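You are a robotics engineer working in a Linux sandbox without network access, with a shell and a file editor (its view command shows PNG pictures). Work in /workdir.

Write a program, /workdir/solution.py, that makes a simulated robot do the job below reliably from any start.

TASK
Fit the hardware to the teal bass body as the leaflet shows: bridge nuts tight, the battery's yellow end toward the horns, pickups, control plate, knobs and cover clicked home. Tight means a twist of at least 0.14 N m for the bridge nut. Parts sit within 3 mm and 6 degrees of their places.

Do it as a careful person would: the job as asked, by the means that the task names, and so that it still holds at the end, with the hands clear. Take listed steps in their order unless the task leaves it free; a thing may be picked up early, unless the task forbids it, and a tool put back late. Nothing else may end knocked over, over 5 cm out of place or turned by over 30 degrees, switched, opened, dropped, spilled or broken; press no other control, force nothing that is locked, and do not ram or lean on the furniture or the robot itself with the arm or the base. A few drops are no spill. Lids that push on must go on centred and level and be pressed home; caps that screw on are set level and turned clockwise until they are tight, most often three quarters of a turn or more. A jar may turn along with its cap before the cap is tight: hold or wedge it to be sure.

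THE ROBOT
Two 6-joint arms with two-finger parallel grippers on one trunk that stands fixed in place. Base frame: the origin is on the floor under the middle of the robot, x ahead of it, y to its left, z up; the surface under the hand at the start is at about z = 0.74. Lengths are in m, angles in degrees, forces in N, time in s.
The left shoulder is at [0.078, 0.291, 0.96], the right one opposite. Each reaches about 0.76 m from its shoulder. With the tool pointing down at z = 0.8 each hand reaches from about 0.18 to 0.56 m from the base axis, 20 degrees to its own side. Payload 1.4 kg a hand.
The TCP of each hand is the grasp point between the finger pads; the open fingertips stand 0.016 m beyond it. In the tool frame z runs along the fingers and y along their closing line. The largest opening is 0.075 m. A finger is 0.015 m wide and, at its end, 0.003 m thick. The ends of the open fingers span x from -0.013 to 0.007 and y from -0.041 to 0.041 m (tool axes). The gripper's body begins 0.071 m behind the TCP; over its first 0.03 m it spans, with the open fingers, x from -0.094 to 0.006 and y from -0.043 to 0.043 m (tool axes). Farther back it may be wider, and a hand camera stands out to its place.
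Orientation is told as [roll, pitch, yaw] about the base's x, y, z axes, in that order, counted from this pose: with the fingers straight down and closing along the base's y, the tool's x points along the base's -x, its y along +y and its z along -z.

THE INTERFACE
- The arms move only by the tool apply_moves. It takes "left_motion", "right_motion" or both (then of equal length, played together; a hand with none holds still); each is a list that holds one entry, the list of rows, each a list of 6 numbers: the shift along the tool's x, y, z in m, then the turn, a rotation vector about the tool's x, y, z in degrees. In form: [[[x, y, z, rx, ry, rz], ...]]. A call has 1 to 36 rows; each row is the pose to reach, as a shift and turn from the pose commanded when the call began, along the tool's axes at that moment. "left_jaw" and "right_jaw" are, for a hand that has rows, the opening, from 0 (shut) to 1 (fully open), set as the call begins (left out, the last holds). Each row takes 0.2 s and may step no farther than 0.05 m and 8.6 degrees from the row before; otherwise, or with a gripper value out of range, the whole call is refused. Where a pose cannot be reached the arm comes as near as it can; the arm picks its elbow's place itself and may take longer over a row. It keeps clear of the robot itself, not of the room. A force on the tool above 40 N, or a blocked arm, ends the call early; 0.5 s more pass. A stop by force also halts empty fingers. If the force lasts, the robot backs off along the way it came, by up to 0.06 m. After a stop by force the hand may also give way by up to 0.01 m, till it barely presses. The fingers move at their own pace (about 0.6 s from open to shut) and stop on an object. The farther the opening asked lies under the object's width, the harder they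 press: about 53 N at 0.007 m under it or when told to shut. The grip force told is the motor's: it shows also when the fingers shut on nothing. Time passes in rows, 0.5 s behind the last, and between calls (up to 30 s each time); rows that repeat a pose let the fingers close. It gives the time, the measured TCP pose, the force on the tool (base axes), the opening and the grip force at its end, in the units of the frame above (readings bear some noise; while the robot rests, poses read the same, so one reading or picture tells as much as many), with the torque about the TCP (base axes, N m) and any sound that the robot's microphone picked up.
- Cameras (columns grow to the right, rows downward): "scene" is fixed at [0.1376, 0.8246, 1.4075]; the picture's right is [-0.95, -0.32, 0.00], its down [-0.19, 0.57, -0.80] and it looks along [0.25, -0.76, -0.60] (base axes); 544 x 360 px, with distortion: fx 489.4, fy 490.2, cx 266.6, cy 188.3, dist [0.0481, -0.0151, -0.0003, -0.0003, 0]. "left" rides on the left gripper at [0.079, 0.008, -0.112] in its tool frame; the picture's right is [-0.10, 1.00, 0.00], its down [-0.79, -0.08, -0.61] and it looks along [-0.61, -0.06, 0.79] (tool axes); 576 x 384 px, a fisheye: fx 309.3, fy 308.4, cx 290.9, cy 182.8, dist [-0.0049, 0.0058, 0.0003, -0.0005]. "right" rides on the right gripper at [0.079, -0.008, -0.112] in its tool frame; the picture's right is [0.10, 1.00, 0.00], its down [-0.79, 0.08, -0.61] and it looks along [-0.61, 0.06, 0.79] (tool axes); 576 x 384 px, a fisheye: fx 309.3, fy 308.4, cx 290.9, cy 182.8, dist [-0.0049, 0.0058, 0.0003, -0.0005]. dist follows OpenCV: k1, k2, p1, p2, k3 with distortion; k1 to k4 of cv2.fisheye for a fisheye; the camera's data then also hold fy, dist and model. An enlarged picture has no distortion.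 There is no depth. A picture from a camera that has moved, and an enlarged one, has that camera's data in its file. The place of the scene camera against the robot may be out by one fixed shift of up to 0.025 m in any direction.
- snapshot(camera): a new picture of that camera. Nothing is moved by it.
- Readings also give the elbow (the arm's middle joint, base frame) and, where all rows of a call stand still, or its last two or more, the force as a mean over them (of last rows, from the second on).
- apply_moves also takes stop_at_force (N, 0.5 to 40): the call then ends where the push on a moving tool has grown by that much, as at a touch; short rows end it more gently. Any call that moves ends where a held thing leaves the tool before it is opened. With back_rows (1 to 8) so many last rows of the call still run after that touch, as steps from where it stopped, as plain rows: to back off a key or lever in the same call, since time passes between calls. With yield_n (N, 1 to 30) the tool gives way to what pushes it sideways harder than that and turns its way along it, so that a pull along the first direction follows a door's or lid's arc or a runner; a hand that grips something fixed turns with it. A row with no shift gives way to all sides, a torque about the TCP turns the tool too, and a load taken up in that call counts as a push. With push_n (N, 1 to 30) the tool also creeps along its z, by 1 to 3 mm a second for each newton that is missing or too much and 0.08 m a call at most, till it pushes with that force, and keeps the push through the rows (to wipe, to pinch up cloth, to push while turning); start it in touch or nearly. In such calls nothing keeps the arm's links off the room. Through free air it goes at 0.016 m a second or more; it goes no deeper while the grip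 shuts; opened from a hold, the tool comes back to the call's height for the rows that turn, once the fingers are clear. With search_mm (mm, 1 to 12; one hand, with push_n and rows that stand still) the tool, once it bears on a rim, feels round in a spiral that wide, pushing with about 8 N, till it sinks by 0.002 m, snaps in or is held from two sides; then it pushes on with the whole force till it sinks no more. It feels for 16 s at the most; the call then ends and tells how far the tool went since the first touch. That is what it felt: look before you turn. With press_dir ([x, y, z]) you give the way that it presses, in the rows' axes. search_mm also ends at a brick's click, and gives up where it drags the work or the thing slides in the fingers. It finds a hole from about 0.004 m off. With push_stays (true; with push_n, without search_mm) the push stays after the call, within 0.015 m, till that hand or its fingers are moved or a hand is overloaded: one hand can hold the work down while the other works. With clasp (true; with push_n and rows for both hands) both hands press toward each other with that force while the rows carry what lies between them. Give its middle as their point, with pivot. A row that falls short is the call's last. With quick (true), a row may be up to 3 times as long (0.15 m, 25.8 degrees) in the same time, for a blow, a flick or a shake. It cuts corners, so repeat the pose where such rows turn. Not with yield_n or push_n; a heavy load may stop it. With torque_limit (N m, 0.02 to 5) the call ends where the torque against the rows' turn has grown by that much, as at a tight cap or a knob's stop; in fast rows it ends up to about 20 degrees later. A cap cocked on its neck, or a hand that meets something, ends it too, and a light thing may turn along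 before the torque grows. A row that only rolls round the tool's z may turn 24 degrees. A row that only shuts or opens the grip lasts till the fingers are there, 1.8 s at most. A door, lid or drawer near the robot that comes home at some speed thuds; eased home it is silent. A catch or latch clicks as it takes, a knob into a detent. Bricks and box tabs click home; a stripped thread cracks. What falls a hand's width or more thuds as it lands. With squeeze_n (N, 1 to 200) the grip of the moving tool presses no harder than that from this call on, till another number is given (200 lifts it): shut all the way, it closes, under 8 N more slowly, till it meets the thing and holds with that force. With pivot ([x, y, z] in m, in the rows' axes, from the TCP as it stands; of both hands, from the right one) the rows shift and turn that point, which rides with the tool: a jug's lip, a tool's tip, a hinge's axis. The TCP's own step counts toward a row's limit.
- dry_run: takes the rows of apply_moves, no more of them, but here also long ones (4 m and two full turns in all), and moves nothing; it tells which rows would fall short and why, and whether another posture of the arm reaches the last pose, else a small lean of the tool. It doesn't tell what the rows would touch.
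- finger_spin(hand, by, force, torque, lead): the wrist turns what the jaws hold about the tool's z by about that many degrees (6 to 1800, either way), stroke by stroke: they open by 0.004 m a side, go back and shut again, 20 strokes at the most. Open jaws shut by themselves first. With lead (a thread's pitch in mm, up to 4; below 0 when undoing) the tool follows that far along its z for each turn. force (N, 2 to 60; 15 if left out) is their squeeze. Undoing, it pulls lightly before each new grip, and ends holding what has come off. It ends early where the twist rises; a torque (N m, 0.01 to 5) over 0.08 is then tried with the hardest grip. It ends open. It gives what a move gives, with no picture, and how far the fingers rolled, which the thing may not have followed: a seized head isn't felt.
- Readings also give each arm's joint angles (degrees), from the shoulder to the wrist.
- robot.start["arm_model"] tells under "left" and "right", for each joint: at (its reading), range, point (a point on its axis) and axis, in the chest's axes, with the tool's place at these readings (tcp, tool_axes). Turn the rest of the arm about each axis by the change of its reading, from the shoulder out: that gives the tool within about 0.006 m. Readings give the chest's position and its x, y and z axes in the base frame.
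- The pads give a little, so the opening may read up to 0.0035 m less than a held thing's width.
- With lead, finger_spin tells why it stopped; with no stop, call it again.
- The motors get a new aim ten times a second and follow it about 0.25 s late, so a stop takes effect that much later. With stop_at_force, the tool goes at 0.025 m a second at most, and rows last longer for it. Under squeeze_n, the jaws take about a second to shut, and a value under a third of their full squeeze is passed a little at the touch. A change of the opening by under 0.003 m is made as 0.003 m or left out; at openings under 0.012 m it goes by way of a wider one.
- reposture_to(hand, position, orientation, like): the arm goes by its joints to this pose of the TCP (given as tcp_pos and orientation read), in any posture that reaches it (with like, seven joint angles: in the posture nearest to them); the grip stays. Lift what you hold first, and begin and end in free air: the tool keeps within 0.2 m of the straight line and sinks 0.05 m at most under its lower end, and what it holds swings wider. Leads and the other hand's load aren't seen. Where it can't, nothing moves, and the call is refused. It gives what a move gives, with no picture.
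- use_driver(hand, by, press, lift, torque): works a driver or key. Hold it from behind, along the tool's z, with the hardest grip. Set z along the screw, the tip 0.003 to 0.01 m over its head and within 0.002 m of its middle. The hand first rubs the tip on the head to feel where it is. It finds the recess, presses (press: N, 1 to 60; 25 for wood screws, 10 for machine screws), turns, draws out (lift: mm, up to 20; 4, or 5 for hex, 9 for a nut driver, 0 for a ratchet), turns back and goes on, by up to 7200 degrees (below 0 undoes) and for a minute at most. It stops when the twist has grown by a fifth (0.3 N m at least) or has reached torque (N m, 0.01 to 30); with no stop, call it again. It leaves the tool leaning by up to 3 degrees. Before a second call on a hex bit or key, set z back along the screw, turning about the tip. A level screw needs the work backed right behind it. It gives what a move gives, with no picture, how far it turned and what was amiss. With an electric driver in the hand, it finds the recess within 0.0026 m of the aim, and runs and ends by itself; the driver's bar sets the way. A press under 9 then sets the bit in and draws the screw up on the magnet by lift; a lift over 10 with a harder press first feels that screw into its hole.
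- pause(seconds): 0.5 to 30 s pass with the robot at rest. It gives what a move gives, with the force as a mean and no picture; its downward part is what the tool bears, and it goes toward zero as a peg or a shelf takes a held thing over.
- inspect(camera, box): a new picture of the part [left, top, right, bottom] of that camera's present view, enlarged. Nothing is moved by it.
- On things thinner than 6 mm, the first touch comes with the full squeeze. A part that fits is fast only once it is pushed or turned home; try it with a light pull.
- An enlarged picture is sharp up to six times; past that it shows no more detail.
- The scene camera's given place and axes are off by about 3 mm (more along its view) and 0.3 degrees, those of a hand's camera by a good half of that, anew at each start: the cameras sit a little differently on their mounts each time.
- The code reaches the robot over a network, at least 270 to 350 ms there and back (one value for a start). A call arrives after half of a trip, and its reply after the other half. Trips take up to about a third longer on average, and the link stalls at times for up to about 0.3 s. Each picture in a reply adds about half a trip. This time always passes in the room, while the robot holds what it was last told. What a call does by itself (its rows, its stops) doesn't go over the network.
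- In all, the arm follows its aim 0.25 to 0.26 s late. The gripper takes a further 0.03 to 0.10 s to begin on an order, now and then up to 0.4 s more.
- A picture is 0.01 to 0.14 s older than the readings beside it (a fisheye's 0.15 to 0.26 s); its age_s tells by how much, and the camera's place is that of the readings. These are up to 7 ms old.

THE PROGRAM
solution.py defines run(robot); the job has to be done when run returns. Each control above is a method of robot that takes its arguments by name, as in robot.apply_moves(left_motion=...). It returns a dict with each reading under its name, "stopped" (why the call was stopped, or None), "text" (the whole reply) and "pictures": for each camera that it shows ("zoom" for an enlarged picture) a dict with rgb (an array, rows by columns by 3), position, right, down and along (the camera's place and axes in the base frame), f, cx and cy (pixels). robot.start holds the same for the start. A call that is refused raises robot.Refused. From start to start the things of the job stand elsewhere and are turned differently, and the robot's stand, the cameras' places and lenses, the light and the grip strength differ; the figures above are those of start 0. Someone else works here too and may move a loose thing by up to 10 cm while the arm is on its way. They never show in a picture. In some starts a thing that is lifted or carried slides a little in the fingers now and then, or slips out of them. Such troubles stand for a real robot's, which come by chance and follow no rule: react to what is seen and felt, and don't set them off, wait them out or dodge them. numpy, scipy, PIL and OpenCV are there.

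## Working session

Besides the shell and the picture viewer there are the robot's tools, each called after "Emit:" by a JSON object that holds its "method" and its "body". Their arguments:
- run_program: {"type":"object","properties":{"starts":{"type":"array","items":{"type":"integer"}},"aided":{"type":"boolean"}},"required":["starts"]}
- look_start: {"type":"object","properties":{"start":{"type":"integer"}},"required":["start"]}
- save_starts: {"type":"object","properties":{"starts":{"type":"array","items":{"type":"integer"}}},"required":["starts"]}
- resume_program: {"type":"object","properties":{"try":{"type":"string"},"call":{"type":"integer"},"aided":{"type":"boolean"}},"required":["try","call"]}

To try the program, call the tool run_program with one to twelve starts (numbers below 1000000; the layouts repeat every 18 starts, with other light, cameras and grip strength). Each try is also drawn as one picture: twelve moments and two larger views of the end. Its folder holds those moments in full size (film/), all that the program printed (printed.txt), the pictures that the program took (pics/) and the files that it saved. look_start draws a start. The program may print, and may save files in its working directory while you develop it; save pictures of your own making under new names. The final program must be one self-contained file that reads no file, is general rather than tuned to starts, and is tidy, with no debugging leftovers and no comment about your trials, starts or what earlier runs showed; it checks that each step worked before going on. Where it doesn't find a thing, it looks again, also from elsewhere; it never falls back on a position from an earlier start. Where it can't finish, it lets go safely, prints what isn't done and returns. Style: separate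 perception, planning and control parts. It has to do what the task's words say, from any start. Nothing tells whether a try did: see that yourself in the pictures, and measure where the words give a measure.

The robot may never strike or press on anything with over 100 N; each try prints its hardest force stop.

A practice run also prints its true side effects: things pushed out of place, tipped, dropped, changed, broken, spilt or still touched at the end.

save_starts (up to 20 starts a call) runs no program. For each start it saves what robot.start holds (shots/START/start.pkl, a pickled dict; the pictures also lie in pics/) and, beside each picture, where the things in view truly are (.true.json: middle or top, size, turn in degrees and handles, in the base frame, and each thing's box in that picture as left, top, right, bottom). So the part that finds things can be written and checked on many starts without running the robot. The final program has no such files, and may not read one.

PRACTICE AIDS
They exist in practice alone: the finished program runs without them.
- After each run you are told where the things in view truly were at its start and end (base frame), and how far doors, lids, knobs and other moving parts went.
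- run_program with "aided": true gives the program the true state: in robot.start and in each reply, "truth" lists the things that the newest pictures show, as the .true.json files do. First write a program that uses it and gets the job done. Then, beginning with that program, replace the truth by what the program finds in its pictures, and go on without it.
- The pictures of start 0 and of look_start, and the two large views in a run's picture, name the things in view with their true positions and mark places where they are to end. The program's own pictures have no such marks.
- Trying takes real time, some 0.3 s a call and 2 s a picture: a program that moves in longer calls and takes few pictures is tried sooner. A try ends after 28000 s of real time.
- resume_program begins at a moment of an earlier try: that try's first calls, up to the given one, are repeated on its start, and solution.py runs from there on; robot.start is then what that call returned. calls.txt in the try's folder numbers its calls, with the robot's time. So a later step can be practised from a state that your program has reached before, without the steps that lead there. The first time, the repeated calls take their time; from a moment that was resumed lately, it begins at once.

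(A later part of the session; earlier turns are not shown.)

```bash
cd /workdir; cat src/80_handling.py
```

```text
# ======================================================================================
# Control: taking parts, setting them down and putting them in
# ======================================================================================

STROKE_STEP, HOP, HOME, CLICK_FORCES = 5, 0.005, 0.0018, (10, 18, 26, 33)


def nearest_twin(kind, seat, pose):
    """The seat, turned as the part may be so that it is nearest to this pose."""
    if kind.round:
        return shift(seat[:3, 3]) @ swing(pose[:3, 2], seat[:3, 2]) @ spin(pose)
    return min(seat @ kind.twins, key=lambda twin: gap(twin, pose)[1])


class Hold:
    """A part between an arm's fingers; the grip is its pose in the tool's frame.

    The grip is known to within the play (mm). The bias is how far touches have found the part to
    be from where the pictures show it.
    """

    def __init__(self, arm, part, grip, carry):
        self.arm, self.part, self.kind, self.rough = arm, part, part.kind, carry.rough
        self.width = arm.opening if carry.rough else carry.width
        self.way_back = replace(carry, place=arm.tool, grasp=inverse(grip), rest=part.pose)
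        self.play, self.bias = 1.2, np.zeros(3)
        self.set_grip(grip)

    def set_grip(self, grip):
        shape = self.kind.shape
        self.grip, self.arm.load = grip, apply(grip, np.vstack([shape.hull, shape.skin[::4]]))

    @property
    def pose(self):
        return self.arm.tool @ self.grip

    @property
    def firm(self):
        least = max(0.005, self.width / 3) if self.rough else self.width - 0.0045
        return least < self.arm.opening < self.width + 0.003

    def gauge(self, higher, most):
        """A touch tells that the part is so much higher than thought, along the camera's sight."""
        ray = unit(self.grip[:3, 3] - self.arm.lens.eye)
        move = ray * np.clip(higher / (self.arm.tool[2, :3] @ ray), -most, most)
        self.bias = self.bias + move
        self.set_grip(shift(move) @ self.grip)
        if np.linalg.norm(self.bias) > 0.0085:
            raise Trouble(f"the {self.kind.name} does not come down on the rim of its seat")

    def tool_for(self, pose):
        return pose @ inverse(self.grip)

    def check(self):
        if not self.firm:
            raise Trouble(f"the {self.kind.name} is not in the fingers as it should be")

    def refit(self, view, blockers=()):
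        """See how the part sits in the fingers."""
        self.check()
        tool = self.arm.tool
        seen = tool @ shift(-self.bias) @ self.grip
        fit = fit_held(self.kind, seen, tool, -upward(tool), view, self.play, blockers)
        if fit.support < 0.25:
            raise Trouble(f"the {self.kind.name} does not show in the fingers")
        self.set_grip(shift(self.bias) @ inverse(tool) @ fit.pose)
        self.play = 0.3
        return fit

    def look(self):
        """Make sure of the part in the fingers, unless it is pinched or behind the platform."""
        self.check()
        eye, hull = apply(self.arm.tool, self.arm.lens.eye), apply(self.pose, self.kind.shape.hull)
        if not (self.rough or PLATFORM.hides(eye, hull, 0.003).mean() > 0.2):
            self.refit(self.arm.enlarge(hull, 0.012))

    def lower(self, pose, beyond):
        """Go down gently to this pose of the part, and so much farther as far as it can."""
        self.arm.glide(self.tool_for(shift(0, 0, -beyond) @ pose), stride=0.003, bearing=True)
        self.check()

    def release(self, spare, carried=True):
        """Stop pressing and open the fingers by that much."""
        self.arm.load = None
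        self.arm.relax()
        self.arm.set_jaw(self.width + spare, 3)
        if carried:
            self.part.pose = self.pose


class Fitter:
    """Brings one part after another to its seat."""

    def __init__(self, bench):
        self.bench, self.hold, self.stance = bench, None, None

    def plan(self, part, seat):
        """The next carry; the clutter counts for less if there is no safe way otherwise."""
        bench, best, least = self.bench, None, np.inf
        arms = {hand: arm.kinematics for hand, arm in bench.arms.items()}
        for doubted, risk in ((0, 0), (0.005, 1), (0.015, 4), (1, 6)):
            terrain = bench.room_for(part, doubted)
            for rough in (False, True):
                if least > 5 + risk:
                    carry = (plan_pinch(terrain, arms, part, bench.rng) if rough
                             else plan_carry(terrain, arms, part, seat))
                    if carry and carry.risk + risk + 2 * rough < least:
                        best, least = carry, carry.risk + risk + 2 * rough
        drag = plan_drag(bench.room_for(part, 0.005), arms, part) if least > 7 else None
        return drag if drag and drag.risk < least else best

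    def sight(self, arm, part):
        """The pose of a loose part as the hand over it sees it."""
        kind, view = part.kind, arm.enlarge(part.hull, 0.014)
        flat = gap(flattened(kind, part.pose), np.eye(4))[1] < 3
        prior = doubt((4, 4, 1.2), (0.7, 0.7, 5) if flat else (3, 3, 5))
        blockers = [(self.bench.terrain([part], 1), np.eye(4), 0.0)]
        fit = max((fit_part(kind, part.pose, view, prior, spans + (2, 1.5, 1, 0.7), part.centre,
                            blockers) for spans in ((3,), (7, 5, 3))), key=lambda fit: fit.support)
        if fit.support < 0.4:
            part.studied = False
            raise Trouble(f"the {kind.name} does not lie as it did")
        return fit.pose

    def come_over(self, part, move):
        """Bring the hand close over a part; returns its arm and the move's pick as now seen."""
        bench, self.stance = self.bench, move.pick
        arm, terrain = bench.use(move.hand), bench.terrain(doubted=0.015)
        over = approach(terrain, arm.kinematics, move.pick, move.opening)
        top = layers(part.hull[:, :2], part.hull[:, 2].max())
        aside = vantage(terrain, arm.kinematics, arm.lens, over, top, bench.rng)
        arm.go(terrain, *((over, move.opening) if aside is None else (aside, OPEN)), 0.008)
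        seen = self.sight(arm, part)
        if part.kind.round:
            seen = nearest_twin(part.kind, seen, part.pose)
        tool, part.pose = seen @ inverse(part.pose) @ move.pick, seen
        if aside is not None:
            arm.go(terrain, approach(terrain, arm.kinematics, tool, move.opening), move.opening,
                   0.008)
        tips = finger_points(tool[None], FINGER_END, move.opening)[0, :, 2].min()
        above = hovering(tool, max(part.hull[:, 2].max() - tips + 0.005, 0.022))
        arm.glide(above)
        arm.settle_at(above, 0.0012, 2)
        return arm, tool

    def drag(self, part, drag):
        """Slide a part along under the tips of the closed fingers."""
        arm, tool = self.come_over(part, drag)
        self.bench.shunned.append(tool)
        arm.set_jaw(0)
        arm.glide(hovering(tool, -0.003), stride=0.004, bearing=True)
        start, part.studied = arm.tool, False
        moves = shift(np.outer(np.linspace(0, 1, 12), drag.move))
        points = apply(moves, apply(tool @ inverse(drag.pick), drag.point)[None])[:, 0]
        arm.bear_down(start, points[0], 3)
        arm.follow(arm.kinematics.pressing(moves @ start, points, 3), 0.004, bearing=True)
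        arm.relax()
        part.pose = shift((arm.tool - start)[:3, 3] * [1, 1, 0]) @ part.pose
        arm.rise(HOVER)

    def take(self, part, carry):
        """Close the fingers on a part, lift it and see how it sits in them."""
        arm, tool = self.come_over(part, carry)
        arm.descend(tool)
        grip = inverse(arm.tool) @ tool @ inverse(carry.grasp)
        arm.set_jaw(0, 3, 200 * part.kind.size + 4 if carry.rough else 200)
        grip = shift(0, -apply(grip, carry.grasp[:3, 3])[1], 0) @ grip
        self.hold, part.studied = Hold(arm, part, grip, carry), False
        self.hold.check()
        self.bench.loose.remove(part)
        arm.rise(HOVER + 0.005)
        self.hold.look()

    def let_go(self, spare, note):
        hold, self.hold = self.hold, None
        hold.release(spare)
        note(hold.part)
        hold.arm.rise(HOVER)

    def set_down(self, carry):
        """Put the held part where the carry ends, so that it comes to lie as planned."""
        bench, hold, arm, self.stance = self.bench, self.hold, self.hold.arm, carry.place
        pose = carry.place @ inverse(carry.grasp)
        tool = hold.tool_for(nearest_twin(hold.kind, pose, carry.place @ hold.grip))
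        arm.go(bench.terrain(doubted=0.015), arm.kinematics.solve(hovering(tool)), None, 0.008)
        with suppress(Trouble):
            hold.look()
        hold.check()
        pose = nearest_twin(hold.kind, pose, hold.pose)
        arm.settle_at(hold.tool_for(shift(0, 0, 0.008) @ pose), 0.002, 2)
        for beyond in (0.005, 0.009):
            hold.lower(pose, beyond)
            if (pose - hold.pose)[2, 3] < beyond - 0.003:
                break
        self.let_go(WIDE, bench.loose.append)
        part, ground = hold.part, apply(carry.rest, hold.kind.shape.hull)[:, 2].min()
        toppled = part.kind.turn_between(part.pose, carry.rest) > 45
        part.pose = carry.rest if toppled else lay_down(
            part.kind, flattened(part.kind, part.pose) @ spin(part.pose),
            np.r_[part.centre[:2], ground])
        part.studied = not (carry.rough or toppled)

    def see_seat(self, view, kind, number, hidden=()):
        """Where a seat truly is: by the body with all its parts, then by what it is cut into."""
        bench, pivot = self.bench, (self.bench.body @ kind.seat(number))[:3, 3]
        others = [part for part in bench.fitted if part is not bench.seated(kind, number)]
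        placed = [(part.kind.shape, part.kind.seat(part.number)) for part in others]
        hidden = [*hidden, *((part.kind.shape, part.pose, 2 * MM) for part in bench.fitted
                             if part not in others)]
        whole = fit_assembly(view, bench.body, placed, pivot, hidden)
        if whole.support < 0.33:
            raise Trouble(f"the seat of the {kind.name} does not show")
        if whole.support > 0.45 and gap(level(whole.pose, BODY_TOP), bench.body)[0] > 0.002:
            bench.settle(whole.pose, bench.mat)
        bearer, place = (kind.host.shape, kind.host.seat(0)) if kind.host else (BODY, np.eye(4))
        hidden += [(shape, whole.pose @ pose, MM) for shape, pose in placed if shape is not bearer]
        hidden += [(BODY_BLOCK, whole.pose, -0.5 * MM)] * (bearer is not BODY)
        fit = fit_shape(bearer, whole.pose @ place, [view], doubt((0.7, 0.7, 0.4), (0.2, 0.2, 0.5)),
                        (1.5, 1, 0.7, 0.5), pivot, hidden)
        return (fit.pose @ inverse(place) if fit.support > 0.4 else whole.pose) @ kind.seat(number)

    def aim(self, number):
        """The seat, as one picture shows it together with the held part."""
        hold, kind = self.hold, self.hold.kind
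        seat = self.bench.body @ kind.seat(number)
        view = hold.arm.enlarge(np.vstack([apply(pose, kind.shape.hull)
                                           for pose in (seat, hold.pose)]), 0.028)
        hold.refit(view, [(BODY_BLOCK, self.bench.body, 0.0)]
                   + [(part.kind.shape, part.pose, 0.5 * MM) for part in self.bench.fitted])
        seat = self.see_seat(view, kind, number, [(kind.shape, hold.pose, MM)])
        return nearest_twin(kind, seat, hold.pose)

    def come_to_seat(self, carry, number):
        """Bring the held part close over its seat; returns the seat as seen from there."""
        bench, hold, arm, kind = self.bench, self.hold, self.hold.arm, self.hold.kind
        seat = nearest_twin(kind, bench.body @ kind.seat(number), carry.place @ hold.grip)
        terrain, entry = bench.terrain(doubted=0.015), kind.entry * MM
        tool = hold.tool_for(shift(0, 0, entry) @ seat)
        arm.go(terrain, approach(terrain, arm.kinematics, tool, arm.opening, arm.load, 0.012), None,
               0.008)
        seat = self.aim(number)
        height = (hold.pose - seat)[2, 3]
        if height > entry + 0.017:
            arm.settle_at(hold.tool_for(shift(0, 0, height) @ seat), 0.001, 3)
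        arm.settle_at(hold.tool_for(shift(0, 0, entry + HOP + MM) @ seat), 0.0004, 3)
        return self.aim(number)

    def hook_on(self, seat):
        """Tip the held cover over a corner of its box, draw it snug there and lay it level."""
        hold, arm, touching = self.hold, self.hold.arm, 4.4
        corners = hooking_corners(self.bench.terrain(doubted=1), arm.kinematics, seat, hold.grip,
                                  arm.opening)
        for corner in np.tile(corners, (2, 1)):
            arm.settle_at(hold.tool_for(hooked(seat, corner, 5, 13)), 0.001, 3)
            hold.lower(hooked(seat, corner, 5, touching), 0.007)
            hold.gauge((hooked(seat, corner, 5, touching) - hold.pose)[2, 3], 0.005)
            way = [hold.tool_for(hooked(seat, corner, *step))
                   for step in ((4, 3), (-5, 3), (-5, 3, 0), (-4, -2, 0))]
            arm.glide(*way, stride=0.002, sweep=1.5, bearing=True)
            arm.bear_down(arm.tool, seat[:3, 3], 4.5)
            if (hold.pose - seat)[2, 3] < 0.004:
                return seat
            arm.rise(HOP + 0.006)
            seat = self.aim(0)
        return self.hop_in(seat, 0)

    def hop_in(self, seat, number):
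        """Hop the held part onto its seat until it sinks in; returns the seat as last seen.

        A small part is first set down beside the way in, to feel how high the rim holds it.
        """
        hold, arm, kind = self.hold, self.hold.arm, self.hold.kind
        entry, caught, drift, rim = kind.entry * MM, kind.caught * MM, np.zeros(3), np.inf
        for attempt in range(20):
            feeling = kind.beside is not None and attempt % 6 == 0
            aside = (0.0055 * (arm.tool if kind.round else seat)[:3, :3] @ kind.beside if feeling
                     else 0.5 * MM * np.sqrt(max(attempt - 3, 0)) * turn(Z, 137 * attempt)[:3, 0])
            arm.settle_at(hold.tool_for(shift(aside + (entry + HOP) * Z) @ seat),
                          0.001 if feeling else 0.0004, 3)
            hold.lower(shift(aside - drift + entry * Z) @ seat, 0.003)
            arm.bear_down(arm.tool, apply(hold.pose, kind.middle), 4.5)
            landed = (hold.pose - seat)[:3, 3] - aside
            seat = self.aim(number)
            seen, felt = entry - (hold.pose - seat)[2, 3], rim - arm.tool[2, 3]
            if feeling or kind.beside is None and seen < caught:
                hold.gauge(seen, 0.009 if feeling else 0.003)
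                rim = arm.tool[2, 3]
            elif seen > caught / 2 and felt > caught:
                return seat
            drift += 0.4 * landed * [1, 1, 0] * (not feeling)
            arm.rise(HOP + MM + max(entry - (hold.pose - seat)[2, 3], 0))
        raise Trouble(f"the {kind.name} does not enter its seat")

    def press(self, arm, tool, point, forces, play=np.inf):
        """Press with growing force until a click is heard; tells whether it was.

        If the tool stays above its pose by more than the play, the part is perched on something.
        """
        link, snaps, perched = self.bench.link, self.bench.link.snaps, False
        with suppress(Trouble):
            for force in forces:
                stopped = arm.bear_down(tool, point, force)["stopped"]
                perched = (arm.tool - tool)[2, 3] > play and link.snaps == snaps
                if stopped or perched or link.snaps > snaps:
                    break
        arm.relax()
        if perched:
            raise Trouble("the part does not go down into its seat")
        return link.snaps > snaps

    def insert(self, carry, number):
        """Put the held part into its seat, as deep as the fingers can take it, and let go."""
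        bench, hold, arm, kind = self.bench, self.hold, self.hold.arm, self.hold.kind
        snaps, self.stance, hold.part.number = bench.link.snaps, carry.place, number
        seat = self.come_to_seat(carry, number)
        seat = self.hook_on(seat) if kind is COVER else self.hop_in(seat, number)
        pose = shift(0, 0, (seat - hold.pose)[2, 3] + 0.006 * (kind is NUT)) @ hold.pose
        tool, point = hold.tool_for(pose), apply(pose, kind.middle)
        if kind is NUT or hand_fits(bench.room_for(hold.part, 1), tool[None],
                                    hold.width + RELEASE)[0]:
            hold.lower(pose, 0.004)
            self.press(arm, tool, point, *((CLICK_FORCES, 0.0028) if kind.clicks else ((4,),)))
        else:
            hold.lower(shift(0, 0, kind.let_go * MM) @ pose, 0.0)
        hold.part.fast = kind is not NUT and (bench.link.snaps > snaps or not kind.clicks)
        self.let_go(RELEASE + MM, bench.seat)

    def see_fitted(self, view, part):
        """How far above its seat a view shows a fitted part; None if it does not show it there."""
        kind, bench = part.kind, self.bench
        seat = self.see_seat(view, kind, part.number)
        body = seat @ inverse(kind.seat(part.number))
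        blockers = [(BODY_BLOCK, body, 0.0)] + [
            (other.kind.shape, body @ inverse(bench.body) @ other.pose, 0.0)
            for other in bench.fitted if other is not part]
        fits = [fit_shape(kind.shape, shift(0, 0, height) @ seat, [view],
                          doubt((0.4, 0.4, 3), (1.5, 1.5, 0.7)), (2.5, 2, 1.5, 1, 0.7, 0.5),
                          blockers=blockers) for height in np.arange(0, kind.entry, 3.5) * MM]
        fit = max(fits, key=lambda fit: fit.support - np.interp(
            (fit.pose - seat)[2, 3], (-0.003, -0.002, 0, 0.02), (0.2, 0, 0, 0.12)))
        colour = colour_match(view, kind, fit.pose, blockers, BODY_TOP + 0.003)
        there = (fit.support > 0.45 and fit.length > kind.size
                 and colour > (0.6 if kind is COVER else 0.25)
                 and (kind is not SADDLE or markedness(view, kind, fit.pose) > 0.1))
        return (fit.pose - seat)[2, 3] if there else None

    def measure(self, arm, part):
        """How far above its seat a fitted part stands, seen by this arm or else from elsewhere.

        A part that should be home by now is given a second look if it does not seem so.
        """
        bench, views, heights = self.bench, [], []
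        while len(views) < 3 and len(heights) <= part.fast and min(heights, default=1) > HOME:
            if views or arm is None or angle(apply(arm.tool, arm.lens.eye) - part.centre, Z) < 16:
                arm = bench.look_at(part.centre, part.kind.size, views)
            arm.back_off(bench.terrain(doubted=1), 0.003)
            if arm.opening < OPEN - 0.003:
                arm.set_jaw(OPEN)
            views.append(arm.enlarge(part.hull, 0.028))
            height = self.see_fitted(views[-1], part)
            heights += [] if height is None else [height]
        if not heights:
            bench.loosen(part)
            raise Trouble(f"the {part.kind.name} is not in its seat")
        return min(heights)

    def push_home(self, part):
        """Press on a part that lies in its seat with the tips of the closed fingers."""
        bench, kind = self.bench, part.kind
        terrain = bench.terrain(doubted=1)
        points = apply(part.pose, [(x, 0, 0) for x in ((-0.02, 0.02) if kind is PLATE else (0,))])
        points[:, 2] = terrain.height(points)
        (tools, points), costs = fingertips_at(points), {}
        for hand, arm in bench.arms.items():
            costs[hand] = stance_costs(terrain, arm.kinematics, shift(0, 0, 0.004) @ tools, 0.0)
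            fits = np.isfinite(costs[hand])
            costs[hand][fits] += 5 * ~can_press(arm.kinematics, tools[fits], points[fits])
        hand = min(HANDS, key=lambda hand: costs[hand].min())
        best = costs[hand].argmin()
        if not np.isfinite(costs[hand][best]):
            raise Trouble(f"no way to press the {kind.name}")
        arm, tool, point = bench.use(hand), tools[best], points[best]
        bench.shunned.append(tool)
        arm.go(terrain, arm.kinematics.solve(hovering(tool, 0.025)), 0.0, 0.006)
        arm.settle_at(hovering(tool, 0.008), 0.001, 3)
        arm.glide(hovering(tool, -0.003), stride=0.003, bearing=True)
        part.fast |= self.press(arm, tool, point, CLICK_FORCES if kind.clicks else (8,))
        arm.rise(HOVER)
        return arm

    def turning_ways(self, part, arm, terrain):
        """The tool's poses along the best clockwise stroke on a nut, and how far it turns."""
        best, step = (0, None), STROKE_STEP
        for tilt in np.arange(-30, 46, 7.5):
            tools = (shift(part.pose[:3, 3] + 0.011 * Z) @ turn(Z, -np.arange(0, 720, step))
                     @ turn(Y, tilt) @ DOWN @ shift(0, 0, 0.003 - TIP))
            q = arm.kinematics.solve(tools)
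            fits = np.isfinite(stance_costs(terrain, arm.kinematics, tools, 0.0237 + 0.008))
            fits[1:] &= np.abs(np.diff(q, axis=0)).max(1) < 3 * step
            for first in np.flatnonzero(fits[:len(fits) // 2]):
                count = np.cumprod(fits[first:first + 44]).sum()
                if step * (count - 1) - abs(tilt) > best[0]:
                    best = (step * (count - 1) - abs(tilt), tools[first:first + count])
        return best

    def tighten(self, part, height, torque=0.3):
        """Screw a nut down its stud, stroke by stroke, until it takes that twist."""
        bench, width = self.bench, 0.0237
        terrain = bench.terrain([part], 1)
        ways = {hand: self.turning_ways(part, arm, terrain) for hand, arm in bench.arms.items()}
        hand = max(HANDS, key=lambda hand: ways[hand][0])
        if ways[hand][0] < 15:
            raise Trouble("no room to turn the bridge nut")
        arm, way = bench.use(hand), ways[hand][1]
        arm.go(bench.terrain(doubted=1), arm.kinematics.solve(hovering(way[len(way) // 2])), OPEN,
               0.006)
        view = arm.enlarge(part.hull, 0.028)
        way = shift((self.see_seat(view, NUT, part.number) - part.pose)[:3, 3]) @ way
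        arm.set_jaw(width + 0.008)
        arm.settle_at(shift(0, 0, height + 0.018) @ way[len(way) // 2], 0.001, 2)
        back = way[len(way) // 2::-1]
        turned = 0.0
        while turned < 10 * 360:
            lift = shift(0, 0, max(height - turned / 360 * MM, 0))
            arm.follow(arm.kinematics.solve(lift @ back), sweep=8)
            arm.settle_at(lift @ way[0], 0.001, 2)
            arm.set_jaw(0, 3)
            if not 0.019 < arm.opening < 0.026:
                raise Trouble("the bridge nut is not between the fingers")
            before = arm.reading("ft_torque")[2]
            reply = arm.follow(arm.kinematics.solve(lift @ way), sweep=6, bearing=True,
                               torque_limit=torque)
            tight = reply["stopped"] and self.wring(arm, part, before, torque) > 0.7 * torque
            reached = np.argmin([gap(arm.tool, tool)[1] for tool in way])
            arm.relax()
            arm.set_jaw(width + 0.008)
            if tight:
                part.fast = True
                arm.rise(HOVER)
                return arm
            turned, back = turned + max(reached * STROKE_STEP, 30), way[reached::-1]
        raise Trouble("the bridge nut does not get tight")

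    def wring(self, arm, part, before, torque):
        """Turn a gripped nut on by a few degrees, up to that twist; returns the twist felt."""
        start, felt = arm.tool, []
        for degrees in np.arange(2, 15, 1.5):
            tool = shift(part.centre) @ turn(Z, -degrees) @ shift(-part.centre) @ start
            arm.glide(tool, bearing=True, settle=3)
            felt.append(arm.reading("ft_torque")[2] - before)
            if min(felt[-2:]) > torque:
                break
        return np.sort(felt)[-2:].mean()

    def bring(self, kind, number):
        """Put a loose part into that seat, by as many carries as it takes; returns the last arm."""
        bench = self.bench
        part = bench.seek(kind)
        for _ in range(6):
            if not (part.studied or bench.study(part)):
                raise Trouble(f"the {kind.name} is not where it was")
            carry = self.plan(part, bench.body @ kind.seat(number))
            if not carry:
                raise Trouble(f"no way to take the {kind.name} to its seat")
            if isinstance(carry, Drag):
                self.drag(part, carry)
                continue
            self.take(part, carry)
            if carry.rest is None:
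                self.insert(carry, number)
                return bench.arms[carry.hand]
            self.set_down(carry)
        raise Trouble(f"the {kind.name} does not come to lie as it is needed")

    def fit(self, kind, number):
        """Fill a seat, or go on with the part that is in it, and see that the part is home."""
        arm = None if self.bench.seated(kind, number) else self.bring(kind, number)
        part = self.bench.seated(kind, number)
        height = self.measure(arm, part)
        for _ in range(5):
            if height > HOME or not part.fast:
                arm = self.tighten(part, height) if kind is NUT else self.push_home(part)
                height = self.measure(arm, part)
        part.home = height <= HOME
        if not part.home:
            raise Trouble(f"the {kind.name} does not go home")
        if not part.fast:
            print(f"The {kind.name} is pressed home, but it was not heard to click.")

    def recover(self):
        """After a mishap: put back what is still held, and get both hands open and clear."""
        bench, hold = self.bench, self.hold
        if self.stance is not None:
            bench.shunned.append(self.stance)
        if hold and hold.firm:
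            if hold.part in bench.loose:
                bench.loose.remove(hold.part)
            with suppress(*MISHAPS):
                hold.arm.relax()
                hold.arm.back_off(bench.terrain(doubted=1))
                self.set_down(hold.way_back)
                hold.part.studied = False
        if self.hold:
            self.give_up()
        for arm in bench.arms.values():
            with suppress(Trouble):
                arm.relax()
                arm.back_off(bench.terrain(doubted=0.015))
        self.stance = None

    def give_up(self):
        """Open the fingers where they are, after lowering what they may still hold."""
        bench, hold, arm = self.bench, self.hold, self.hold.arm
        self.hold, taken, held = None, hold.part not in bench.loose, arm.opening > 0.004
        if taken and held:
            hull = apply(hold.pose, hold.kind.shape.hull)
            drop = (hull[:, 2] - bench.terrain(doubted=1).height(hull).clip(TABLE_TOP)).min()
            with suppress(Trouble):
                arm.glide(shift(0, 0, -max(drop, 0)) @ arm.tool, stride=0.006, bearing=True)
        hold.release(max(arm.opening - hold.width, 0) + WIDE, taken)
        if taken and bench.over_seat(hold.part):
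            bench.seat(hold.part)
        elif taken:
            (bench.loosen if held else bench.lose)(hold.part)
```

```bash
cd /workdir; cat src/44_parts.py src/40_models.py src/90_job.py
```

```text
@dataclass(eq=False)
class Kind:
    """One sort of hardware. Its frame stands at the middle of its underside when it is fitted.

    seats: its places in the body's frame (x, y, z in mm).
    entry: how far above its seat it begins to enter (mm).
    let_go: how far above its seat it is far enough in to be let go (mm).
    grips: the ways to hold it, each a closing line, a width and points between the pads (mm).
    faces: its directions that can point up when it lies at rest.
    twins: the turns that leave it looking the same.
    aliases: the turns about its middle that only the signs on its top tell apart.
    signs: the marks that its other faces lack.
    caught: how far below the rim it is surely on its way in (mm).
    beside: the side on which it can be set on the rim, if pictures tell too little of its height.
    clicks: whether it has to be pressed until it clicks.
    host: the part on which it sits, if that is not the body.
    """
    name: str
    shape: Shape
    seats: list
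    entry: float
    let_go: float
    grips: list
    faces: list
    twins: np.ndarray
    round: bool = False
    aliases: np.ndarray = field(default_factory=lambda: turns(1))
    signs: list = ()
    caught: float = 3.5
    beside: np.ndarray = None
    clicks: bool = False
    host: object = None

    @cached_property
    def size(self):
        return np.linalg.norm(np.ptp(self.shape.hull, axis=0))

    @cached_property
    def middle(self):
        return (self.shape.hull.min(0) + self.shape.hull.max(0)) / 2

    @cached_property
    def core(self):
        """Points well within the part."""
        return (self.shape.skin + self.middle) / 2

    def turn_between(self, poses, pose):
        """By how many degrees poses differ from another one, as far as that can be told."""
        if self.round:
            return angle(poses[..., :3, 2], pose[:3, 2])
        trace = np.einsum("...ij,tij->...t", poses[..., :3, :3], (pose @ self.twins)[:, :3, :3])
        return np.degrees(np.arccos(np.clip((trace.max(-1) - 1) / 2, -1, 1)))

    def seat(self, number, height=0.0):
        return shift(np.array(self.seats[number], float) * MM + height * Z)


def turns(count):
    return turn(Z, np.arange(count) * 360 / count)


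def spots(diameter, xs, ys, height, material, weight):
    return [Mark(layers(circle(diameter, x, y, 12), height), material, weight)
            for x in xs for y in ys]


def underside(diameter, material, y=0.0, weight=1.0):
    return Mark(layers(circle(diameter, 0, y, 12)[::-1], 0), material, weight, (0, 0, -1))


def pickup(name, length, material, poles, x):
    core = layers(rounded(length - 2.6, 87.5, 2.3), 1.3, 30.8)
    shape = Shape([Solid(core, material, 1.3)],
                  spots(6, poles, STRINGS, 32.4, "spot" if material == "black" else "any", 0.7),
                  creases=0.3 if material == "black" else 0.2)
    grips = [(X, length, [(0, y, z) for y, z in ((0, 16), (0, 25), (22, 16), (22, 24))]),
             (Z, 32, [(0, y, 16) for y in (0, 22)])]
    return Kind(name, shape, [(x, 0, -20)], 20, 6, grips, [Z, -Z, X, Y], turns(2),
                aliases=turn(Y, [0, 180]), signs=shape.marks, clicks=True)


STRINGS = (-28.5, -9.5, 9.5, 28.5)
SHAFTS = (-40, 0, 40)
STRING_HOLES = spots(5.8, (-26,), STRINGS, 11, "black", 2)
GROOVE = [Mark(layers(rounded(14.2, 2.3), 20))]

WIDE_PICKUP = pickup("wide pickup", 36, "black", (-8, 8), -55.5)
SLIM_PICKUP = pickup("slim pickup", 20, "cream", (0,), 24.5)
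BRIDGE = Kind(
    "bridge",
    Shape([Solid(layers(rounded(26, 130, 3.2), 0, 11), "chrome"),
           Solid(layers(rounded(35, 80, 3.2, -17.5), 0, 11), "chrome")],
          spots(7, (0,), (-54, 54), 11, "black", 2) + STRING_HOLES
          + [underside(7, "black", y, 2) for y in (-54, 54)]
          + [Mark(layers(rounded(17, 15.5, 0, 0, y), 11), weight=0.5) for y in STRINGS]),
    [(-135.5, 0, 0)], STUD_HEIGHT, 3, [(X, 48, [(-11, 0, z) for z in (3, 6.5, 8)])], [Z, -Z],
    turns(1), aliases=turn(X, [0, 180]), signs=STRING_HOLES)
NUT = Kind(
    "bridge nut",
    Shape([Solid(layers(circle(23.7), 4.2, 13.8), "black"),
           Solid(layers(circle(13.8), 0, 4.2), "black")],
          spots(6.6, (0,), (0,), 14, "any", 1.5) + [underside(d, "any") for d in (8.3, 13.4)],
          step=1, creases=1),
    [(x, y, 11) for x, y in STUDS], STUD_HEIGHT - 11, 0,
    [(Y, 23.7, [(0, 0, 9), (0, 0, 6)]), (Z, 13.8, [(0, 0, 6.9)])], [Z, -Z, X], turns(24),
    round=True, caught=2, beside=Y, host=BRIDGE)
SADDLE = Kind(
    "saddle",
    Shape([Solid(brick(15.8, 14.35, 0, 20, 0.8), "brass", 0.8)], GROOVE, step=1, creases=0.15),
    [(-135.5, y, 4) for y in STRINGS], 7, 3,
    [(X, 15.8, [(0, 0, 10), (0, 0, 14)]), (Y, 14.35, [(0, 0, 10)]), (Z, 20, [(0, 0, 10)])],
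    [Z, -Z, X, Y], turns(2), aliases=turn(Y, [0, 0, 180, 180]) @ turn(Z, [0, 90, 0, 90]),
    signs=GROOVE, caught=2.4, beside=X, host=BRIDGE)
SADDLE_CORE = Shape([Solid(brick(6, 14.35, 0, 20))], step=20)
PLATE = Kind(
    "control plate",
    Shape([Solid(layers(rounded(122, 29.8, 7.7), 19.6, 22.2), "chrome"),
           Solid(layers(rounded(108, 22, 4.5), 0, 19.6), "steel")]
          + [Solid(layers(circle(10.5, x, 0, 12), 22.2, 24.3), "chrome") for x in SHAFTS]
          + [Solid(layers(circle(5.8, x, 0, 12), 24.3, 36.1), "brass") for x in SHAFTS]),
    [(-85.5, -100, -19.6)], 19.6, 8,
    [(Y, 29.8, [(0, 0, 21)]), (X, 45.8, [(20, 0, 30)]), (Z, 22.2, [(20, 0, 11.1)])],
    [Z, unit([0, 19.6, 3.9]), unit([0, 13.9, -12])], turns(2), clicks=True)
KNOB = Kind(
    "knob",
    Shape([Solid(layers(circle(19.1), 0, 12.3), "black"),
           Solid(np.vstack([layers(circle(19.05), 12.3, 15.4), layers(circle(15.8), 17.1),
                            layers(circle(11), 18.5), layers(circle(4), 19)]), "chrome")],
          [underside(7.4, "any")], step=1),
    [(-85.5 + x, -100, 5) for x in SHAFTS], 11.5, 6,
    [(Y, 19, [(0, 0, 8)]), (Z, 19, [(0, 0, 9.5)])], [Z, -Z, X], turns(24), round=True,
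    caught=5, beside=Y, clicks=True, host=PLATE)
BATTERY = Kind(
    "battery",
    Shape([Solid(brick(33.5, 17, 0, 26, 0.7, -7.25), "blue", 0.7),
           Solid(brick(11.8, 17, 0, 26, 0.7, 15.4), "yellow", 0.7)]
          + [Solid([(x, y, z + dz) for y, dz in circle(7, sides=12) for x in (21.3, 24)], "chrome")
             for z in (6.75, 19.25)], step=1.5),
    [(*BOX, -20)], 28, 18,
    [(Y, 17, [(-1, 0, z) for z in (5, 13, 21)]), (X, 48, [(0, 0, 19.25), (0, 0, 6.75)]),
     (Z, 26, [(-1, 0, 13)])],
    [Z, Y, X], np.array([np.eye(4), shift(0, 0, 0.026) @ turn(X, 180)]), caught=5, beside=Y)
COVER = Kind(
    "battery cover",
    Shape([Solid(brick(63, 31.5, 0, 8), "black"),
           Solid(brick(63.2, 31.7, 8, 12.1, 1.1), "black", 1.1)],
          [Mark(layers(rounded(57.3, 25.9)[::-1], 0), normal=(0, 0, -1))], step=1.5),
    [(*BOX, 0)], 8, 4,
    [(line, width, [(0, 0, z) for z in (3, 6, 9)]) for line, width in ((Y, 31.5), (X, 63))],
    [Z, -Z, Y], turns(2), clicks=True)

LEAFLET_ORDER = (WIDE_PICKUP, SLIM_PICKUP, BRIDGE, NUT, SADDLE, PLATE, KNOB, BATTERY, COVER)


@dataclass(eq=False)
class Part:
    """One piece of hardware, its pose in the base frame and how well pictures bore that out.

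    Once it is put in, it has a seat's number; it is fast when it has clicked or is tight, and
    home when it has also been seen at its right height.
    """
    kind: Kind
    pose: np.ndarray
    support: float = 1.0
    studied: bool = False
    number: int = None
    fast: bool = False
    home: bool = False

    @property
    def centre(self):
        return apply(self.pose, self.kind.middle)

    @property
    def hull(self):
        return apply(self.pose, self.kind.shape.hull)

    def covers(self, points, margin):
        """Whether any of these points lies in the part or within so far of it."""
        return (self.kind.shape.depth(apply(inverse(self.pose), points)) > -margin).any()


# ======================================================================================
# Models: the hand, the bass body and its hardware
# ======================================================================================

TIP = 0.016
OPEN = 0.075

# Sections of a finger (mm): tool z, far and near edge along x, inner and outer face along y.
FINGER_SECTIONS = [(15, -6.9, 7.2, 0.1, 2.35), (-10.6, -25.2, 7.2, 0.1, 6.8),
                   (-27, -41.2, 7.2, 1.5, 13.5), (-43, -70.4, 2.3, 3.1, 23.9),
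                   (-62, -95, 7, 3.1, 26)]


def finger_shape(side, sections):
    return Shape([Solid([(x, side * y, z) for z, far, near, inner, outer in pair
                         for x in (far, near) for y in (inner, outer)], "black")
                  for pair in zip(sections, sections[1:])], step=1.5, creases=0)


FINGERS = {side: finger_shape(side, FINGER_SECTIONS) for side in (1, -1)}
FINGER_ENDS = {side: finger_shape(side, FINGER_SECTIONS[:3]) for side in (1, -1)}
RAILS = Shape([Solid(brick(104, 90, -100, -61, x=-44), "black")], step=50)


def hand_solids(opening):
    """What a hand's own camera sees of it, in the tool's frame."""
    return [(FINGERS[s], shift(0, s * opening / 2, 0)) for s in (1, -1)] + [(RAILS, np.eye(4))]


def spline(points, parts=4):
    points, count = np.array(points, float), len(points)
    run = np.r_[0, np.cumsum(np.linalg.norm(np.diff(points, axis=0), axis=1) ** 0.5)]
    at = np.interp(np.linspace(0, count - 1, parts * (count - 1) + 1), np.arange(count), run)
    return CubicSpline(run, points)(at)


# The body's frame has its origin in the top face and x toward the horns.
BODY_HEIGHT, BODY_FILLET = 0.040, 4.7
BODY_OUTLINE = spline([
    (152.4, 27.7), (146.1, 34.6), (136.7, 42.6), (136.3, 59.2), (149.7, 71.5), (170.5, 80.3),
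    (190.5, 87.9), (194.1, 95), (184.1, 103.6), (159.9, 107.3), (125.2, 105.9), (90.5, 99),
    (55.1, 93.9), (19.9, 99.4), (-15.3, 111.2), (-50.3, 123.6), (-89.9, 127), (-124.6, 120.1),
    (-157.6, 97.5), (-181.6, 63.4), (-194, 19.5), (-197.4, -25), (-192.8, -64.2),
    (-175.4, -96.6), (-147.6, -120.7), (-99.8, -132.8), (-60.6, -129.8), (-20.7, -117.9),
    (19.2, -102.9), (54.9, -96.2), (90.3, -101), (119.9, -103.3), (146.9, -99.1),
    (157.3, -90.4), (150.2, -79.8), (135.6, -68.5), (123.7, -54.6), (128.3, -39.4),
    (141.5, -31.9), (152.4, -30.7)])
NECK_POCKET = np.array([(150, 27.9), (87.5, 27.9), (84.5, 24.9), (84.5, -24.9), (87.5, -27.9),
                        (150, -27.9)])
CAVITIES = [rounded(37.2, 91.2, 3.4, -55.5), rounded(21.2, 91.2, 3.4, 24.5),
            rounded(109.2, 23.2, 4.3, -85.5, -100)]
HOLLOWS = CAVITIES + [NECK_POCKET]
STUDS, STUD_HEIGHT = [(-135.5, -54), (-135.5, 54)], 20.5
BOX, BOX_HEIGHT = (-75.5, 95), 8

BODY = Shape(
    [Solid(layers(circle(4.8, *stud, 12), 0, STUD_HEIGHT), "chrome") for stud in STUDS]
    + [Solid(brick(56.1, 24.7, 0, BOX_HEIGHT, 0, *BOX), "black")],
    [Mark(layers(cavity, 0), "black") for cavity in CAVITIES]
    + [Mark(layers(BODY_OUTLINE, -BODY_FILLET), "teal", 0.5, closed=False, fillet=BODY_FILLET),
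       Mark(layers(NECK_POCKET, 0), weight=0.5, closed=False),
       Mark(layers(rounded(50.5, 19.1, 0, *BOX), BOX_HEIGHT), "black")], step=2.5)
BODY_BLOCK = Shape([Solid(layers(BODY_OUTLINE[::4] * 1.03, -40, 0))], step=50)


# The mat's frame has its origin in the top face, 159 mm behind the front edge, and x toward
# the leaflet. The platform is the robot's own, in the base frame.
TABLE_TOP, MAT_TOP = 0.74, 0.752
BODY_TOP = MAT_TOP + BODY_HEIGHT
HOLLOW_FLOOR = BODY_TOP - 0.02
MAT = Shape([Solid(brick(525, 779, -12, 0, x=103.5))], step=6, creases=1)
LEAFLET = Shape([Solid([(x, y, z) for x, z in ((171.4, 0), (325.5, 272.5), (360, 0))
                        for y in (-211, 211)])], step=6, creases=1)
MAT_LINES = Shape(LEAFLET.solids, [Mark(layers(rounded(517, 771, 0, 103.5), 0), "grey")], 6, 1)
SURROUNDINGS = Shape([Solid(brick(700, 500, -12, 70, x=100, y=side * 820)) for side in (1, -1)]
                     + [Solid(brick(500, 2000, -12, 270, x=630))], step=200)
PLATFORM_FRONT = 0.1605
COLUMNS = [Solid(layers(circle(100, 60, y, 12), 860, 1000)) for y in (-300, 300)]
PLATFORM = Shape([Solid(brick(2 * PLATFORM_FRONT / MM, 920, 799, 860))] + COLUMNS, step=200)
PLATFORM_CORE = Shape([Solid(brick(288, 920, 799, 860))] + COLUMNS, step=200)



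# ======================================================================================
# The job
# ======================================================================================

class Job:
    """The steps of the leaflet, each tried again after a mishap."""

    def __init__(self, robot):
        self.bench = Bench(robot)
        self.fitter = Fitter(self.bench)

    def persist(self, step, *arguments, patience=15):
        """Do a step; after a mishap clear the hands, look at the body and try again."""
        self.bench.shunned.clear()
        while True:
            try:
                return step(*arguments)
            except MISHAPS as trouble:
                patience -= 5 if isinstance(trouble, Missing) else 1
                if self.bench.body is not None:
                    self.fitter.recover()
                if patience <= 0:
                    raise
                print(f"Trying again: {trouble}.")
                if self.bench.body is not None:
                    with suppress(*MISHAPS):
                        self.bench.find_body_again()

    def open_seats(self, kind):
        """The seats with no part home in them, from the robot outward as the fingers slant so."""
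        bench = self.bench
        done = [part.number for part in bench.fitted if part.kind is kind and part.home]
        return sorted(set(range(len(kind.seats))) - set(done),
                      key=lambda number: (bench.body @ kind.seat(number))[0, 3])

    def prepare(self):
        self.persist(self.bench.set_up)
        self.persist(self.bench.find_parts, self.bench.floor())

    def check_saddles(self):
        """The saddles only stand in their pockets: see that each still does, or put it back."""
        for _ in range(3):
            before = list(self.bench.fitted)
            for number in range(len(SADDLE.seats)):
                self.persist(self.fitter.fit, SADDLE, number)
            if self.bench.fitted == before:
                break

    def assemble(self):
        for kind in LEAFLET_ORDER:
            while self.open_seats(kind):
                self.persist(self.fitter.fit, kind, self.open_seats(kind)[0])
            if kind in (SADDLE, LEAFLET_ORDER[-1]):
                self.check_saddles()

    def undone(self):
        """The names of the parts that are not known to be home."""
        if self.bench.body is None:
            return [kind.name for kind in LEAFLET_ORDER for _ in kind.seats]
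        return [kind.name for kind in LEAFLET_ORDER for _ in self.open_seats(kind)]

    def withdraw(self):
        """Take both hands away from the work, and then back to where they began."""
        arms = self.bench.arms.values()
        if self.bench.body is not None:
            for arm, goal in [(arm, PARKED) for arm in arms] + [(arm, arm.home) for arm in arms]:
                with suppress(*MISHAPS):
                    arm.go(self.bench.terrain(), goal, OPEN)


def run(robot):
    job = Job(robot)
    try:
        job.prepare()
        job.assemble()
    except MISHAPS as trouble:
        print(f"Stopped: {trouble}.")
    job.withdraw()
    undone = job.undone()
    print("Not done: " + ", ".join(undone) + "." if undone else "All hardware is fitted.")
```

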